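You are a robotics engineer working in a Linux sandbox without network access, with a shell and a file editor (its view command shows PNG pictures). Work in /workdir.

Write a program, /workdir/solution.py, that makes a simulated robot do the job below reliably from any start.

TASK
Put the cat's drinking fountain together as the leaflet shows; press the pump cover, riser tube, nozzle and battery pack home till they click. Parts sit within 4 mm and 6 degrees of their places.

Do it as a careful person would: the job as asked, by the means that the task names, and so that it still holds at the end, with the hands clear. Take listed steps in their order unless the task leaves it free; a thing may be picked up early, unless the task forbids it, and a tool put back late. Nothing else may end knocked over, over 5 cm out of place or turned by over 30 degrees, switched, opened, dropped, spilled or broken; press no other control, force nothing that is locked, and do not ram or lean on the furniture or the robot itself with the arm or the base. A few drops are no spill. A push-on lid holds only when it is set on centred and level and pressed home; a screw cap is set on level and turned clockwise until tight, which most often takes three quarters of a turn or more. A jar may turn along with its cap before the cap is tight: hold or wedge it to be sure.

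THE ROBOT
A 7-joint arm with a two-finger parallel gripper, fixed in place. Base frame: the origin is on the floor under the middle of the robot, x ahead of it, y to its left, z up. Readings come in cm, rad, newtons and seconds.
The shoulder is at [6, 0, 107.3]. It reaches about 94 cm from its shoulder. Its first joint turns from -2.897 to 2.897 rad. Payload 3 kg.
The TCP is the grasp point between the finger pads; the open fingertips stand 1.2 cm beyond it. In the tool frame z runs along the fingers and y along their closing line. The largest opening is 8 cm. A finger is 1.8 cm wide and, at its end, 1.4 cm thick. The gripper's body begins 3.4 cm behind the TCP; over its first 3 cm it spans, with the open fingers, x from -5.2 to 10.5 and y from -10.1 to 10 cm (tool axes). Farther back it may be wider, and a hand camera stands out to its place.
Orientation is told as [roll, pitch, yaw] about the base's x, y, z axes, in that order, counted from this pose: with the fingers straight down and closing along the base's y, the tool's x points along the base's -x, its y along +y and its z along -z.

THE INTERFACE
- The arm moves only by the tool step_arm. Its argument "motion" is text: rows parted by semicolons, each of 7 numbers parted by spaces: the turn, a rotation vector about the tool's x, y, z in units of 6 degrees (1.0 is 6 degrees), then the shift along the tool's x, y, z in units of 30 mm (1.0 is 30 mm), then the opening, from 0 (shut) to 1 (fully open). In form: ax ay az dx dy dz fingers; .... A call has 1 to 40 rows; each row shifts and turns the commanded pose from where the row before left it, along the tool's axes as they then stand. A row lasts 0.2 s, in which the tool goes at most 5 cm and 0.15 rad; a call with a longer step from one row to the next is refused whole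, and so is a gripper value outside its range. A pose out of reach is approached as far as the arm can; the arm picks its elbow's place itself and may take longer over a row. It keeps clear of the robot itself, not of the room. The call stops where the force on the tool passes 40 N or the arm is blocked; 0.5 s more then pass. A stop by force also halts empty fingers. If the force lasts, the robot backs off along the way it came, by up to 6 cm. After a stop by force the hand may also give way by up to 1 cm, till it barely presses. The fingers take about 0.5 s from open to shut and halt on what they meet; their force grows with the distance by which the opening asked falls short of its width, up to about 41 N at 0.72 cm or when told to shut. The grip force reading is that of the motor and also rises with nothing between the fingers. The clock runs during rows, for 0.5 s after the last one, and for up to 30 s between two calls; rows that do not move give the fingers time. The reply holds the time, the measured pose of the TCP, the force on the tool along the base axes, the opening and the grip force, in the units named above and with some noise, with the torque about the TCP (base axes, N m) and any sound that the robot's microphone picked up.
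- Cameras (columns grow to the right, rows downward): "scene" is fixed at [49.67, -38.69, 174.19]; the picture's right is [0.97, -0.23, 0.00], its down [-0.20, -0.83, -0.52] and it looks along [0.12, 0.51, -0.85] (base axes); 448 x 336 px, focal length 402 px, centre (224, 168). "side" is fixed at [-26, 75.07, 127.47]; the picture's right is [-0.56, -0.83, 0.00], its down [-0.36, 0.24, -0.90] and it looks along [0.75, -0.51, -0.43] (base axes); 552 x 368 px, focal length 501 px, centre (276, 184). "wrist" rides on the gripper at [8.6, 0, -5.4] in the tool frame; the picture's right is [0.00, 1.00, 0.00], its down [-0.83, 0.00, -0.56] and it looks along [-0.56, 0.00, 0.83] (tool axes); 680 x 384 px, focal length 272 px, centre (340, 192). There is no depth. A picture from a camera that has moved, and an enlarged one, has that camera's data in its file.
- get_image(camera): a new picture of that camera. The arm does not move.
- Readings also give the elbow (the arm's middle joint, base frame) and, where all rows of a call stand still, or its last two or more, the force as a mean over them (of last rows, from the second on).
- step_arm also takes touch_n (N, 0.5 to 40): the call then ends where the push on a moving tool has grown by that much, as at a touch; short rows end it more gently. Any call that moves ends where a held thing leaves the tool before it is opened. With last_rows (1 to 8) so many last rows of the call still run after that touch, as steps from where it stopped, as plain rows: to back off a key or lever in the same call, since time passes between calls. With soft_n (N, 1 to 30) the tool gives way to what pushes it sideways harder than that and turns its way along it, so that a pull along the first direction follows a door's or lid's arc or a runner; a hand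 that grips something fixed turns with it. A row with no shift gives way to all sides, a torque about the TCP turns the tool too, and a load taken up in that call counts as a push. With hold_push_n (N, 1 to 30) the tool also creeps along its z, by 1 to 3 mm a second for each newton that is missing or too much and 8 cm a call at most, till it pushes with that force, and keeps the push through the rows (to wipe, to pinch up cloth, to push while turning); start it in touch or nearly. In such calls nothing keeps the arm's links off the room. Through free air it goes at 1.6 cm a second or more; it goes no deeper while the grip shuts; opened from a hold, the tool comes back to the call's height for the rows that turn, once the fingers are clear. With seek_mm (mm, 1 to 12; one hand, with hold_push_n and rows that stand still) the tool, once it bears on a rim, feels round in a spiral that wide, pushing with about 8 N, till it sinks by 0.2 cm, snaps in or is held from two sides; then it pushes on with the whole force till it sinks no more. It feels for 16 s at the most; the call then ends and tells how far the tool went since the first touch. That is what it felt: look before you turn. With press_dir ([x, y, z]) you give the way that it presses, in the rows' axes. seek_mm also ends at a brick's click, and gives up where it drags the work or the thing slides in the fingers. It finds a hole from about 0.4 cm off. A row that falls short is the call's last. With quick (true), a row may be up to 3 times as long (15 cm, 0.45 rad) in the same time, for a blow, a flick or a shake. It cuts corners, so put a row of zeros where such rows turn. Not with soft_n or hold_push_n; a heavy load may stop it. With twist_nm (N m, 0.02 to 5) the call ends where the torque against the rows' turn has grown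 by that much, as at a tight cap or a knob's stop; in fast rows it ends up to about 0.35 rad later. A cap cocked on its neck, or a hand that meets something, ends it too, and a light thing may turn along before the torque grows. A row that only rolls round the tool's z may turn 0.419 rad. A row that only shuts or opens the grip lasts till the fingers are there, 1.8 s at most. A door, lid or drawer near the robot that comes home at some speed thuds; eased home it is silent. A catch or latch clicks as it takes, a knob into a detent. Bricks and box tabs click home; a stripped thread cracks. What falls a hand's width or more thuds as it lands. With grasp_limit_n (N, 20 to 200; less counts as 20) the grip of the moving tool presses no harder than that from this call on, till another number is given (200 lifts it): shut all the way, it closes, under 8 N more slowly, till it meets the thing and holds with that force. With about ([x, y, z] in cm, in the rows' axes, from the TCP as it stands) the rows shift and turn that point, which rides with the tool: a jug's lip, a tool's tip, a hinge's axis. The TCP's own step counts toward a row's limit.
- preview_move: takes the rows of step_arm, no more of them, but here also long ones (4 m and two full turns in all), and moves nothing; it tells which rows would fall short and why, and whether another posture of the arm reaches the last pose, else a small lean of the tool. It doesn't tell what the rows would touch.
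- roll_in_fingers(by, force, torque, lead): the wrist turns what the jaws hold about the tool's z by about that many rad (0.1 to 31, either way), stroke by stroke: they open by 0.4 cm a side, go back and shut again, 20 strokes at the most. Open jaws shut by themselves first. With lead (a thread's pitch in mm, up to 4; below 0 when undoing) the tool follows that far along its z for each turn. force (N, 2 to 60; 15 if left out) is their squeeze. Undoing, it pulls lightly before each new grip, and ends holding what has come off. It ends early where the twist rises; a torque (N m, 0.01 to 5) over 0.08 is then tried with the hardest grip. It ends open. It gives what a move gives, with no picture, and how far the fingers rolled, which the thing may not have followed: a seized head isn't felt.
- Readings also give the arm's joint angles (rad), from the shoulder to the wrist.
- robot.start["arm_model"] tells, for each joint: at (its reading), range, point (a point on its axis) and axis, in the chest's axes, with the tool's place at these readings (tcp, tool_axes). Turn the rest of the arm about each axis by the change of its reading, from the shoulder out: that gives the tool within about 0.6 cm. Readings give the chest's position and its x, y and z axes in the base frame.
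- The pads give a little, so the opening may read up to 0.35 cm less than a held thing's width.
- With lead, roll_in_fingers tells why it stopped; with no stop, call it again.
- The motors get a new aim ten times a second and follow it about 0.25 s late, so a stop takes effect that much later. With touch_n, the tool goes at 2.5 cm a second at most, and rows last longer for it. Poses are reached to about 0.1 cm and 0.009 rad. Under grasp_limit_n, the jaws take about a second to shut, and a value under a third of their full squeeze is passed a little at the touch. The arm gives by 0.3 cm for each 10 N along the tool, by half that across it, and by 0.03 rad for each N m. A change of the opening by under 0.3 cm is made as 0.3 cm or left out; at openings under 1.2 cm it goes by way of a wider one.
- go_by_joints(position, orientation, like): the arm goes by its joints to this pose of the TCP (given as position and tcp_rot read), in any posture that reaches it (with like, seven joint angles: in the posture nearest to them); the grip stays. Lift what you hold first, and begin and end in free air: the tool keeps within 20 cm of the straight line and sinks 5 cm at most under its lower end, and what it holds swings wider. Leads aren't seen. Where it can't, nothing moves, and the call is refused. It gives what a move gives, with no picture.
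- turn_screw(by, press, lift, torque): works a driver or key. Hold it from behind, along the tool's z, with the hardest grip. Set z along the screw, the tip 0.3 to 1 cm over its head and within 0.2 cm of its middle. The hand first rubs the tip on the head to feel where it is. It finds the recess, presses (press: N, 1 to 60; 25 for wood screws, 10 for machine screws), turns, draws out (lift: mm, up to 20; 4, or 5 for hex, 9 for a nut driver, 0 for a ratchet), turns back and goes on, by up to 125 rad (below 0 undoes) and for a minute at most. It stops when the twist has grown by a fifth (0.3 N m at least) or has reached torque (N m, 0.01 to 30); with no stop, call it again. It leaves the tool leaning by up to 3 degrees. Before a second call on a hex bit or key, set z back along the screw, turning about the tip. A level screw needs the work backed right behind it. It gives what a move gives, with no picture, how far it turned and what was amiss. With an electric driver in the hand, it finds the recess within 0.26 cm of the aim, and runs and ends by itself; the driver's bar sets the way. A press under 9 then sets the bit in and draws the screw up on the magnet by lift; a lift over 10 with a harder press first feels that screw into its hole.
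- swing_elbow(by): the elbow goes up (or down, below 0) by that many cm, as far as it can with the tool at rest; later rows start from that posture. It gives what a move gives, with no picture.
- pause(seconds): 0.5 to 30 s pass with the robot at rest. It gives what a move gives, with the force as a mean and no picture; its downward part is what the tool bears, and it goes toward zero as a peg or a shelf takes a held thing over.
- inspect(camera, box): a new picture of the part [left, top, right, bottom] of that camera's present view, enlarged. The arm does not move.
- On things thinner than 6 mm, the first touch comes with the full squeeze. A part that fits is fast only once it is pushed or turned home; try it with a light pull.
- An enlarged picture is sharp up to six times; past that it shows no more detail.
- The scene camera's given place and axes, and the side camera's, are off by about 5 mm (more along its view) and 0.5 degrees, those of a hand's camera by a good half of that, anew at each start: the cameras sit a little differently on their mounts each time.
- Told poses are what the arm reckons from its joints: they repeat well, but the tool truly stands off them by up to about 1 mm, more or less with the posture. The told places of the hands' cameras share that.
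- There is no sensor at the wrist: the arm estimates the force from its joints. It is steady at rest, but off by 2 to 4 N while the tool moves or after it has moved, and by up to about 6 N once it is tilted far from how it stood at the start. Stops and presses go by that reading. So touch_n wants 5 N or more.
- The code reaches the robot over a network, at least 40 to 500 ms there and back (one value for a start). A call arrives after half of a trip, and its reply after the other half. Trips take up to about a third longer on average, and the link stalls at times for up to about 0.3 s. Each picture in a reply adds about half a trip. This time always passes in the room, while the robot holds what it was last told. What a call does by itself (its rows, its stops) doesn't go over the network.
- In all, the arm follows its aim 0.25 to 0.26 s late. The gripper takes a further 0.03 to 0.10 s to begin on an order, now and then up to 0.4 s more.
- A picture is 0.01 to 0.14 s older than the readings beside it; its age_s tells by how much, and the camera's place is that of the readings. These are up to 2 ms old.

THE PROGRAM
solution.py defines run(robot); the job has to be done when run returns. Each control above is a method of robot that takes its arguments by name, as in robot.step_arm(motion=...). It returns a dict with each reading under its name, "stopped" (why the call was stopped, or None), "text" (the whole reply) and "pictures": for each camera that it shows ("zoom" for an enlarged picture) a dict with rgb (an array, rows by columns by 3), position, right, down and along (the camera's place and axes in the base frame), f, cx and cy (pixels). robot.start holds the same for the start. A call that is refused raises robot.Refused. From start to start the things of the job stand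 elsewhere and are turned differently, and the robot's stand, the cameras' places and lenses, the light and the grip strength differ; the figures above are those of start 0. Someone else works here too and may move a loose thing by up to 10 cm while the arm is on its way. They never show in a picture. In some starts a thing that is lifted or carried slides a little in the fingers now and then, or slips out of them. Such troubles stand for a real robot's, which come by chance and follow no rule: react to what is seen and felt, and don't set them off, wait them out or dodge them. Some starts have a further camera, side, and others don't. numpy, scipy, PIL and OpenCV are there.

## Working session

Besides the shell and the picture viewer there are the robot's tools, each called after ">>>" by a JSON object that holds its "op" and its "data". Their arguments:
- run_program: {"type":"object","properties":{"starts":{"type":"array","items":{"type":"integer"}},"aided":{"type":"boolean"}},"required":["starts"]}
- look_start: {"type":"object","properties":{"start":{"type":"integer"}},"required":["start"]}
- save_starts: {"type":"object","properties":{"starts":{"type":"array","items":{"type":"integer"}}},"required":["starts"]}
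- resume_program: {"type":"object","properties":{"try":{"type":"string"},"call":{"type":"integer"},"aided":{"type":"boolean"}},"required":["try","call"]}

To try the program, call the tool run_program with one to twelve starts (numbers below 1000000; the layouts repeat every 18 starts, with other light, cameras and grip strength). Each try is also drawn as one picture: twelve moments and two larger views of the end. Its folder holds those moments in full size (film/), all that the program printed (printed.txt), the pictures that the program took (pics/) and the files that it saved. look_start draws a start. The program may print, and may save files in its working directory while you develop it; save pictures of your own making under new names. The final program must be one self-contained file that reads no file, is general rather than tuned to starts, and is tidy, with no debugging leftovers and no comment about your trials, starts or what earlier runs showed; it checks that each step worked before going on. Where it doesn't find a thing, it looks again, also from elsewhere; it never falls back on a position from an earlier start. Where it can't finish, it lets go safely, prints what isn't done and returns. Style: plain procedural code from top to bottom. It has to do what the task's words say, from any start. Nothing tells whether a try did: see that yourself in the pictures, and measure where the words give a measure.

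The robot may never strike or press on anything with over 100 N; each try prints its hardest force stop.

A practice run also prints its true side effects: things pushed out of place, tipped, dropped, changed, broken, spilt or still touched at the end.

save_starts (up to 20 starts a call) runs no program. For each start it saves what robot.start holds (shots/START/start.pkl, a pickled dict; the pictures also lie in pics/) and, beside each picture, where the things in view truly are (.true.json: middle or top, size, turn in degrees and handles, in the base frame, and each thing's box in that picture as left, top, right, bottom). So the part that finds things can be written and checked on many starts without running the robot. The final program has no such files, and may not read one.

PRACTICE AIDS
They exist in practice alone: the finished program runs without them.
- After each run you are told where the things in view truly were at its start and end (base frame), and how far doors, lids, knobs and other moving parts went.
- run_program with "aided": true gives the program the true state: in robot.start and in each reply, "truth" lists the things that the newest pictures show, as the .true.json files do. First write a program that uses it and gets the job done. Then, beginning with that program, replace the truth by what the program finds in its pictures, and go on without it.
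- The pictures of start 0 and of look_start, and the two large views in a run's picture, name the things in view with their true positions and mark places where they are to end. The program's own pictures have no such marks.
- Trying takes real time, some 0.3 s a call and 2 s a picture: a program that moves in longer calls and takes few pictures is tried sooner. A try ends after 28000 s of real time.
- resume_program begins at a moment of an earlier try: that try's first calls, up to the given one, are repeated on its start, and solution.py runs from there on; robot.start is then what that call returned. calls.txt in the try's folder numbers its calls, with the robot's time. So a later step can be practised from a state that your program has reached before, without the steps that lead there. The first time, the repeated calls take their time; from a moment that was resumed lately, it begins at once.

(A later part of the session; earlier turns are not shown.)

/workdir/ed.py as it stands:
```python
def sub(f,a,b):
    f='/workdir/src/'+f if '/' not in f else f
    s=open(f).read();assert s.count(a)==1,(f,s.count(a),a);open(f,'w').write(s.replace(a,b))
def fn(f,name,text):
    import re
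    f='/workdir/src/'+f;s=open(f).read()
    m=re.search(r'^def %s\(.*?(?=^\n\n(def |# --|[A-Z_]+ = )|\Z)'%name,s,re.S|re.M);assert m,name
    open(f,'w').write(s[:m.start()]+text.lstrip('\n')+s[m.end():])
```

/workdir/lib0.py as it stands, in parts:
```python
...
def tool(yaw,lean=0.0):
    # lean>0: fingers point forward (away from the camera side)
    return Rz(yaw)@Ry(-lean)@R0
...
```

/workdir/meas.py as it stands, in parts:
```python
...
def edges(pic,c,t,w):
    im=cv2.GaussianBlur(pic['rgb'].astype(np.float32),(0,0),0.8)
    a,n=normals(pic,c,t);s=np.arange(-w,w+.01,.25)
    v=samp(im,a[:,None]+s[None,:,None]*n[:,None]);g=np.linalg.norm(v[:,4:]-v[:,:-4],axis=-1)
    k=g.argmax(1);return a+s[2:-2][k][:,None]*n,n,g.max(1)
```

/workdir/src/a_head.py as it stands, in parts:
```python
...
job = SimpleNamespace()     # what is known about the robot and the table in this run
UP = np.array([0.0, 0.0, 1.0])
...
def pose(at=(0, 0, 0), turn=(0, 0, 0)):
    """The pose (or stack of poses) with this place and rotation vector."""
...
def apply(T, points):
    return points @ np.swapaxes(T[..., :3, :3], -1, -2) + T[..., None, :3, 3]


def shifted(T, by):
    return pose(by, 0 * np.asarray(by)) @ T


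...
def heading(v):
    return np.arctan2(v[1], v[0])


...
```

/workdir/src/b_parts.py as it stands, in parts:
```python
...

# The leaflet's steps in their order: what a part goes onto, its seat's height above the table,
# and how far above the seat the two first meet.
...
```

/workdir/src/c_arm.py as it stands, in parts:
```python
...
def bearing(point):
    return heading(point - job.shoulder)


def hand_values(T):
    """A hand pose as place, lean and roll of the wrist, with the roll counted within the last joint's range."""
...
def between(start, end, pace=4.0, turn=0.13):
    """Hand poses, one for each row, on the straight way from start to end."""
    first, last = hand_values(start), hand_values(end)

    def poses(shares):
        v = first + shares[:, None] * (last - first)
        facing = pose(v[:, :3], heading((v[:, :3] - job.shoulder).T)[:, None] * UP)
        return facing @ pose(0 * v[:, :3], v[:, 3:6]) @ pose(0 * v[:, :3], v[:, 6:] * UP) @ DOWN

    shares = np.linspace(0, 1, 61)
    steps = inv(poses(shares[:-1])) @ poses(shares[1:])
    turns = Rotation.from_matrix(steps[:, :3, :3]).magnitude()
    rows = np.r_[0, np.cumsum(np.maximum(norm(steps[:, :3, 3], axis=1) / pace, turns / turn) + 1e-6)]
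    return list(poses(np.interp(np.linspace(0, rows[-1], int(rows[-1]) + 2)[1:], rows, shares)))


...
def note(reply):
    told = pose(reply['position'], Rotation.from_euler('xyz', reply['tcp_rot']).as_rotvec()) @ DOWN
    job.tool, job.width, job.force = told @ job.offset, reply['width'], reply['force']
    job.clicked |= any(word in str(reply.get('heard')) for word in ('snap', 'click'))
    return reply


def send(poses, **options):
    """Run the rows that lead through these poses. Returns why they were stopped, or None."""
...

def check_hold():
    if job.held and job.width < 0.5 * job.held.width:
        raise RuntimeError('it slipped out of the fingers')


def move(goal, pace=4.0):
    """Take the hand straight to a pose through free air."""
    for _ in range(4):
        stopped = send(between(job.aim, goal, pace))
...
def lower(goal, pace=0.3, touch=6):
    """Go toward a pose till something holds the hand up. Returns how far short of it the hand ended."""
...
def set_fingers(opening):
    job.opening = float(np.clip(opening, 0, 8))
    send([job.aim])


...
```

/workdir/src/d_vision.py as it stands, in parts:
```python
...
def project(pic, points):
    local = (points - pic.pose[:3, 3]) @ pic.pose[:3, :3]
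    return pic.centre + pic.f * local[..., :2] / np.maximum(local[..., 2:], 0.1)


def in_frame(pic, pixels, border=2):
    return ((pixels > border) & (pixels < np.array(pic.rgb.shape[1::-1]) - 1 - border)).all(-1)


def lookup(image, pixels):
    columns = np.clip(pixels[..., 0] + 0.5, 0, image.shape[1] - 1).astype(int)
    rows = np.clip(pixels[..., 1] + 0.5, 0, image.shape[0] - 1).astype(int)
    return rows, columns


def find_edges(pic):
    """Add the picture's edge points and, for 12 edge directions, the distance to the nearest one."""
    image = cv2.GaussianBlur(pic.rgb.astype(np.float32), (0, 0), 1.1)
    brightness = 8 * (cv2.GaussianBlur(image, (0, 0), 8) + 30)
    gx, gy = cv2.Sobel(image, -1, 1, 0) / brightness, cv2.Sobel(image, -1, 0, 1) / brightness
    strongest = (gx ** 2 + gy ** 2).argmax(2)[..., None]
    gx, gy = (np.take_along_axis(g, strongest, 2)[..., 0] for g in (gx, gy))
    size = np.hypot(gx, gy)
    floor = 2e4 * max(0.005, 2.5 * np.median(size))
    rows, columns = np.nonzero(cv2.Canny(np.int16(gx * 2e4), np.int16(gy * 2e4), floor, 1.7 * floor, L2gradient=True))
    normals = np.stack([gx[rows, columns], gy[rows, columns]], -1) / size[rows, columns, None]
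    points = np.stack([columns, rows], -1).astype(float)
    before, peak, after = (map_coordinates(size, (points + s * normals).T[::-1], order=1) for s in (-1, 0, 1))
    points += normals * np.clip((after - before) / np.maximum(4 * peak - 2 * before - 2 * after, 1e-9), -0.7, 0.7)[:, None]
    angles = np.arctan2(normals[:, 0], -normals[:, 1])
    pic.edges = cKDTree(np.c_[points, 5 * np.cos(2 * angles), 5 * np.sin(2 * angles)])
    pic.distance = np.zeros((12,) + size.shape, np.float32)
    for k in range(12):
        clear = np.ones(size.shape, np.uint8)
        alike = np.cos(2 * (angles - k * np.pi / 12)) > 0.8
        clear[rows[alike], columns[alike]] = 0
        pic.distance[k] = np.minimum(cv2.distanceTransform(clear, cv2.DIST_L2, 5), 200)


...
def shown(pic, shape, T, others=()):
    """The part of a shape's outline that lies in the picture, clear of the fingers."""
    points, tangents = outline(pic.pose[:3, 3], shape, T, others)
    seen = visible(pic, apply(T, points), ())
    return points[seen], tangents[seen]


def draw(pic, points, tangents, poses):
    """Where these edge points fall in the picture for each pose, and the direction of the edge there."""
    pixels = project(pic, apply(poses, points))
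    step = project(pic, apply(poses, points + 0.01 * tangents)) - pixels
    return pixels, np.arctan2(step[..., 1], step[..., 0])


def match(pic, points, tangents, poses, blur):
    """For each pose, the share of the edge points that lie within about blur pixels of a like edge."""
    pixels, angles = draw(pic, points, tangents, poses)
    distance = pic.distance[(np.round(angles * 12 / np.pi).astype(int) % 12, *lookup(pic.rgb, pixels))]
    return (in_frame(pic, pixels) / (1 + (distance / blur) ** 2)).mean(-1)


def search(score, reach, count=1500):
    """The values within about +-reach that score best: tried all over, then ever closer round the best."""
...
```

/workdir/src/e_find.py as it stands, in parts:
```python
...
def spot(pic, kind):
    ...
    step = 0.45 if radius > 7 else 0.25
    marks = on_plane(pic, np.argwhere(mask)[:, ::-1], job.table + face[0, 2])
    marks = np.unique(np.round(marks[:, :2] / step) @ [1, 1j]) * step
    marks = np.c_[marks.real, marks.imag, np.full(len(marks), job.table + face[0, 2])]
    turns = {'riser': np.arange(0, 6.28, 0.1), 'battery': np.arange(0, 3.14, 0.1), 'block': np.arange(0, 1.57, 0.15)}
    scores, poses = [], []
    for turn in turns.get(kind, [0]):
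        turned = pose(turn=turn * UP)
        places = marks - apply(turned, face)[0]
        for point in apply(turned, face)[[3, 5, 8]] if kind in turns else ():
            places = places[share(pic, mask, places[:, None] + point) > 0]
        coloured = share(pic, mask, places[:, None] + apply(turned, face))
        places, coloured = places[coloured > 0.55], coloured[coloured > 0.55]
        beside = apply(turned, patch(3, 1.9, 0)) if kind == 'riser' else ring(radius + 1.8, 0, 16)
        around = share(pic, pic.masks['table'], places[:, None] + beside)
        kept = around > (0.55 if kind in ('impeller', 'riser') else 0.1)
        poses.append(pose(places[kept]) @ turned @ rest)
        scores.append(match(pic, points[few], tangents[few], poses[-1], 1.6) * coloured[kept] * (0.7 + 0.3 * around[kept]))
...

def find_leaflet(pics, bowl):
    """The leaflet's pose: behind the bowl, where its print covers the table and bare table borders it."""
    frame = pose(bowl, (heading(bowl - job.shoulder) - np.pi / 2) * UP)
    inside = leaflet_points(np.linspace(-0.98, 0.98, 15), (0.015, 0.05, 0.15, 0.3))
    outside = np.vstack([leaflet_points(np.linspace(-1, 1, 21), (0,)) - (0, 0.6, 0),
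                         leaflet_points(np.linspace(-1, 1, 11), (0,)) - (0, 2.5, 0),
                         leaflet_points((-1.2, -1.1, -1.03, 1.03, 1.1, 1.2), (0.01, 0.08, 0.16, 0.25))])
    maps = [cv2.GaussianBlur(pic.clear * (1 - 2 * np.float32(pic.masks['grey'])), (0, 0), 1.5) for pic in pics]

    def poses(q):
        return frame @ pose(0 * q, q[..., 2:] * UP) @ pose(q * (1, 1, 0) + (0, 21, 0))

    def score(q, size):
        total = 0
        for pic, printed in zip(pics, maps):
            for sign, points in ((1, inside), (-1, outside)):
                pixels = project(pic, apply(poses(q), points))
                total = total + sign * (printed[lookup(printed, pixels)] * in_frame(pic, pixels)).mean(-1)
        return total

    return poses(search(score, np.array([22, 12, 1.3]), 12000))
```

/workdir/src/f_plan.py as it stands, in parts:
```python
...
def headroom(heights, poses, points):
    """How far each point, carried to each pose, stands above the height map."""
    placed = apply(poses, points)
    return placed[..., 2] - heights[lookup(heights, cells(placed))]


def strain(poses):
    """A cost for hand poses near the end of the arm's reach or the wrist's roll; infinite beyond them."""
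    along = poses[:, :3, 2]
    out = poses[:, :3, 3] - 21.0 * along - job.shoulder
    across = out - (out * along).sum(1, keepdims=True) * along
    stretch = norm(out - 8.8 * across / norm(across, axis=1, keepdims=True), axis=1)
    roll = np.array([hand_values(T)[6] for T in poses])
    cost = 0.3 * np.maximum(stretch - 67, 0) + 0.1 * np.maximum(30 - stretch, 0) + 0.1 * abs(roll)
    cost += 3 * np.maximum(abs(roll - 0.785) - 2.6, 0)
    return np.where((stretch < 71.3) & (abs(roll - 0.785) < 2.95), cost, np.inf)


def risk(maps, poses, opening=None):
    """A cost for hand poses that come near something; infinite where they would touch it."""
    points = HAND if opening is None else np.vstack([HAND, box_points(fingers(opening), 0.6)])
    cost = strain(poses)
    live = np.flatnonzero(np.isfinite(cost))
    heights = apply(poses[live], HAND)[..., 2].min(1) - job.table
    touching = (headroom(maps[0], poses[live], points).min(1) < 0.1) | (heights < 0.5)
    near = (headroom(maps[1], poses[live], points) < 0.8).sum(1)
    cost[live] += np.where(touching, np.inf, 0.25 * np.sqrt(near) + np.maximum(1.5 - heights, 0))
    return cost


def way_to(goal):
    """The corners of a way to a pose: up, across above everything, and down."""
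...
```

View /workdir/v.png

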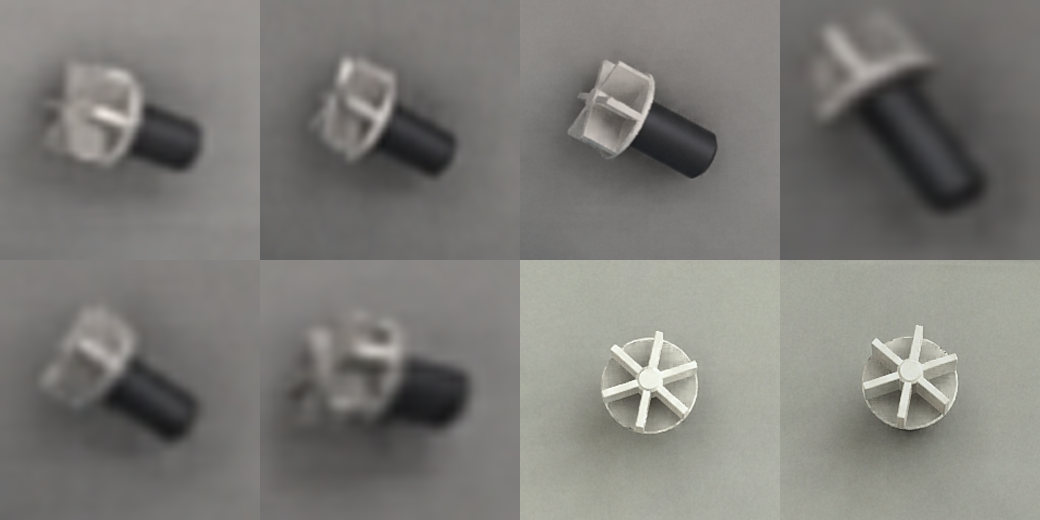

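```bash
cd /workdir; cp -r src src_019; cat > e1.py <<'E'
exec(open('/workdir/ed.py').read())
# ---- arm
sub('c_arm.py','''    """Hand poses, one for each row, on the straight way from start to end."""
    first, last = hand_values(start), hand_values(end)

    def poses(shares):
        v = first + shares[:, None] * (last - first)
        facing = pose(v[:, :3], heading((v[:, :3] - job.shoulder).T)[:, None] * UP)
''','''    """Hand poses, one for each row, on the way from start to end: straight, but for a bend round the robot."""
    first, last = hand_values(start), hand_values(end)
    nearest = min(36, *(norm(v[:2] - job.shoulder[:2]) for v in (first, last)))

    def poses(shares):
        v = first + shares[:, None] * (last - first)
        out = v[:, :2] - job.shoulder[:2]
        v[:, :2] += out * np.maximum(nearest / norm(out, axis=1, keepdims=True) - 1, 0)
        facing = pose(v[:, :3], heading(out.T)[:, None] * UP)
''')
sub('c_arm.py','''    job.tool, job.width, job.force = told @ job.offset, reply['width'], reply['force']
''','''    job.tool, job.force = told @ job.offset, reply['force']
    job.width, job.squeeze = reply['width'], reply['finger_force']
''')
fn('c_arm.py','check_hold','''
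def check_hold():
    if job.held:
        job.held.last_seen = job.tool[:3, 3]
        if job.width < 0.5 * job.held.width or (job.opening < SLEEVE_LOOSE and job.squeeze < 0.5):
            job.held = None
            raise RuntimeError('it slipped out of the fingers')
''')
fn('c_arm.py','press','''
def push(force, rows=10, **options):
    """Push straight down with a force."""
    send([job.aim] * rows, hold_push_n=force, press_dir=[float(v) for v in -job.tool[2, :3]], **options)


def ease_off():
    """Take the push off the hand again."""
    for _ in range(5):
        if job.force[2] > 4:
            send([shifted(job.aim, 0.03 * (job.force[2] - 1) * UP)])
    job.aim = job.tool
''')
sub('b_parts.py','''# The leaflet's steps''','''# How a part that has fallen over is held: how far from its foot, and its width there.
WAISTS = {'pump': (1.7, 3.4), 'impeller': (2.05, 1.8), 'cover': (1.3, 4.0), 'sleeve': (2.3, 5.6), 'riser': (5.95, 1.4),
          'filter': (0.9, 4.4), 'flower': (1.25, 5.5), 'nozzle': (0.8, 2.2), 'battery': (5.3, 4.0)}
SLEEVE_FIRM, SLEEVE_LOOSE = 4.7, 5.4      # openings that carry the foam sleeve, and that leave it round

# The leaflet's steps''')
# ---- vision
sub('d_vision.py','size.shape, np.float32)\n    for k','size.shape, np.float16)\n    for k')
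sub('d_vision.py','''    pixels, angles = draw(pic, points, tangents, poses)
    distance = pic.distance[(np.round(angles * 12 / np.pi).astype(int) % 12, *lookup(pic.rgb, pixels))]
    return (in_frame(pic, pixels) / (1 + (distance / blur) ** 2)).mean(-1)
''','''    shares = []
    for some in np.array_split(poses, 1 + len(poses) // 2000):
        pixels, angles = draw(pic, points, tangents, some)
        distance = pic.distance[(np.round(angles * 12 / np.pi).astype(int) % 12, *lookup(pic.rgb, pixels))]
        shares.append((in_frame(pic, pixels) / (1 + (np.float32(distance) / blur) ** 2)).mean(-1))
    return np.concatenate(shares)
''')
fn('d_vision.py','fit','''
def outlines(pics, shape, T, others, most=None):
    """The shape's outline in each picture that shows enough of it, as (picture, points, tangents)."""
    views = []
    for pic in pics:
        points, tangents = shown(pic, shape, T, others)
        if len(points) >= 12 and pic.edges.n:
            few = np.random.default_rng(0).permutation(len(points))[:most]
            views.append((pic, points[few], tangents[few]))
    return views


def fit(pics, shape, T, reach, others=(), frame=None, spread=None):
    """Move a shape from the pose T till its outline lies on the edges in these pictures.

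    reach bounds the shift and turn along the frame's axes; spread is how far they are likely to go.
    Returns the pose and the share of the outline that was found, or 0 if too little of it shows.
    """
    frame = pose(T[:3, 3]) if frame is None else frame
    reach = np.array(reach, float)
    spread = np.maximum(reach if spread is None else spread, 1e-5)
    rest = inv(frame) @ T

    def poses(q):
        return frame @ pose(q[..., :3], q[..., 3:]) @ rest

    views = outlines(pics, shape, T, others, 160)
    if not views:
        return T, 0.0
    pixels = project(views[0][0], apply(poses(np.vstack([np.zeros(6), np.diag(reach)])), views[0][1]))
    sweep = 0.6 * norm(norm(pixels - pixels[0], axis=-1).mean(1))
    q = search(lambda q, size: sum(match(*view, poses(q), max(1.2, 0.4 * size * sweep)) for view in views), reach)
    views = outlines(pics, shape, poses(q), others)
    if not views:
        return T, 0.0
    for scale in (2.5, 2.0, 1.5, 1.2, 1.0, 1.0, 1.0):
        stiffness, pull, found = np.diag(spread ** -2.0), -q / spread ** 2, []
        for pic, points, tangents in views:
            pixels, angles = draw(pic, points, tangents, poses(q + np.vstack([np.zeros(6), 1e-4 * np.eye(6)])))
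            normals = np.stack([-np.sin(angles[0]), np.cos(angles[0])], -1)
            gap, index = pic.edges.query(np.c_[pixels[0], 5 * np.cos(2 * angles[0]), 5 * np.sin(2 * angles[0])])
            errors = ((pic.edges.data[index, :2] - pixels[0]) * normals).sum(1)
            found.append((gap < 2 + 1.5 * scale) / (1 + (errors / scale) ** 2))
            weights = found[-1] ** 2 * 30 / len(points)
            slopes = ((pixels[1:] - pixels[0]) * normals).sum(2) / 1e-4
            stiffness, pull = stiffness + slopes * weights @ slopes.T, pull + slopes @ (weights * errors)
        q = q + np.linalg.solve(stiffness, pull)
    return poses(q), np.concatenate(found).mean()
''')
# ---- finding
sub('e_find.py','''        places = marks - apply(turned, face)[0]
''','''        places = np.vstack([marks - point for point in apply(turned, face)[[0, 3, 7] if kind == 'bowl' else [0]]])
''')
sub('e_find.py','''def find_leaflet(pics, bowl):
    """The leaflet's pose: behind the bowl, where its print covers the table and bare table borders it."""
    frame = pose(bowl, (heading(bowl - job.shoulder) - np.pi / 2) * UP)
''','''def leaflet_in(pics, near):
    """The leaflet's pose near a place, where its print covers the table and bare table borders it, and a score."""
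    frame = pose(near, (bearing(near) - np.pi / 2) * UP)
''')
sub('e_find.py','''        return frame @ pose(0 * q, q[..., 2:] * UP) @ pose(q * (1, 1, 0) + (0, 21, 0))
''','''        return frame @ pose(q * (1, 1, 0), q[..., 2:] * UP)
''')
sub('e_find.py','''    return poses(search(score, np.array([22, 12, 1.3]), 12000))
''','''    best = search(score, np.array([26, 16, 0.9]), 16000)
    return poses(best), score(best, 0) / len(pics)
''')
# ---- planning
sub('f_plan.py','''    stretch = norm(out - 8.8 * across / norm(across, axis=1, keepdims=True), axis=1)
''','''    wrist = out - 8.8 * across / norm(across, axis=1, keepdims=True)
    stretch, folded = norm(wrist, axis=1), norm(np.maximum(wrist, (-np.inf, -np.inf, 0)), axis=1)
''')
sub('f_plan.py','0.1 * np.maximum(30 - stretch, 0)','0.15 * np.maximum(28 - folded, 0)')
sub('f_plan.py','(stretch < 71.3) & (abs','(stretch < 71.3) & (folded > 17.8) & (abs')
sub('f_plan.py','''    touching = (headroom(maps[0], poses[live], points).min(1) < 0.1) | (heights < 0.5)
''','''    touching = (headroom(maps[0], poses[live], points).min(1) < 0.1) | (heights < 0.5)
    touching |= apply(poses[live], points)[..., 2].min(1) < job.table - 0.1
''')
fn('f_plan.py','travel','''
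def travel(goal, feeling=False):
    """Take the hand to a pose, clear of everything. With feeling it comes down slowly, ready to stop at a touch."""
    foam = job.held and job.held.kind == 'sleeve'
    if foam:
        set_fingers(SLEEVE_FIRM)
    for corner in way_to(goal)[:2 if feeling else 3]:
        if abs(corner - job.aim).max() > 0.05:
            move(corner)
    if feeling and lower(goal, 0.5, 8) > 0.6:
        raise RuntimeError('something is in the way')
    if foam:
        set_fingers(SLEEVE_LOOSE)
''')
E
python3 e1.py; grep -n "fit(" src/*.py | grep -v "def "
```

```text
src/g_look.py:150:        T, quality = fit(pics[-1], SHAPES['bowl'], bowl.pose, (1.5, 1.5, 1.5, 0.02, 0.02, 0), frame=shifted(bowl.pose, 7 * UP))
src/g_look.py:166:    T, quality = fit(pic, FINGER_EDGES, pic.tool, (0.25, 0.25, 0.25, 0, 0, 0), frame=pic.tool)
src/g_look.py:231:        guesses = [turn_basket(pic, fit(pic, SHAPES[kind][:1], thing.pose, (reach, reach, 0, 0, 0, 0), others)[0], ())]
src/g_look.py:232:    T, quality = max((fit(pic, SHAPES[kind], T, (reach, reach, 0, 0, 0, turning), others, pivot) for T in guesses),
src/h_job.py:113:    T, quality = fit(pic, SHAPES[kind], pic.tool @ job.hold, (0.5, 0.1, 0.7, 0.02, 0.2, turning), (), pic.tool @ pose((0, 0, 0.6)),
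src/h_job.py:178:            T, quality = fit(pic, SHAPES[mate.kind], mate.pose, (0.4, 0.4, 0, 0, 0, turning), others, spread=(0.1, 0.1, 0, 0, 0, turning))
src/h_job.py:222:    T, quality = fit(pic, SHAPES[thing.kind], thing.pose, (0.4, 0.4, 0.6, 0.1, 0.1, turning), others_than(thing),
src/h_job.py:228:        thing.pose = fit(pic, SHAPES[thing.kind], level_pose, (0.2, 0.2, 0, 0, 0, turning), others_than(thing))[0]
```

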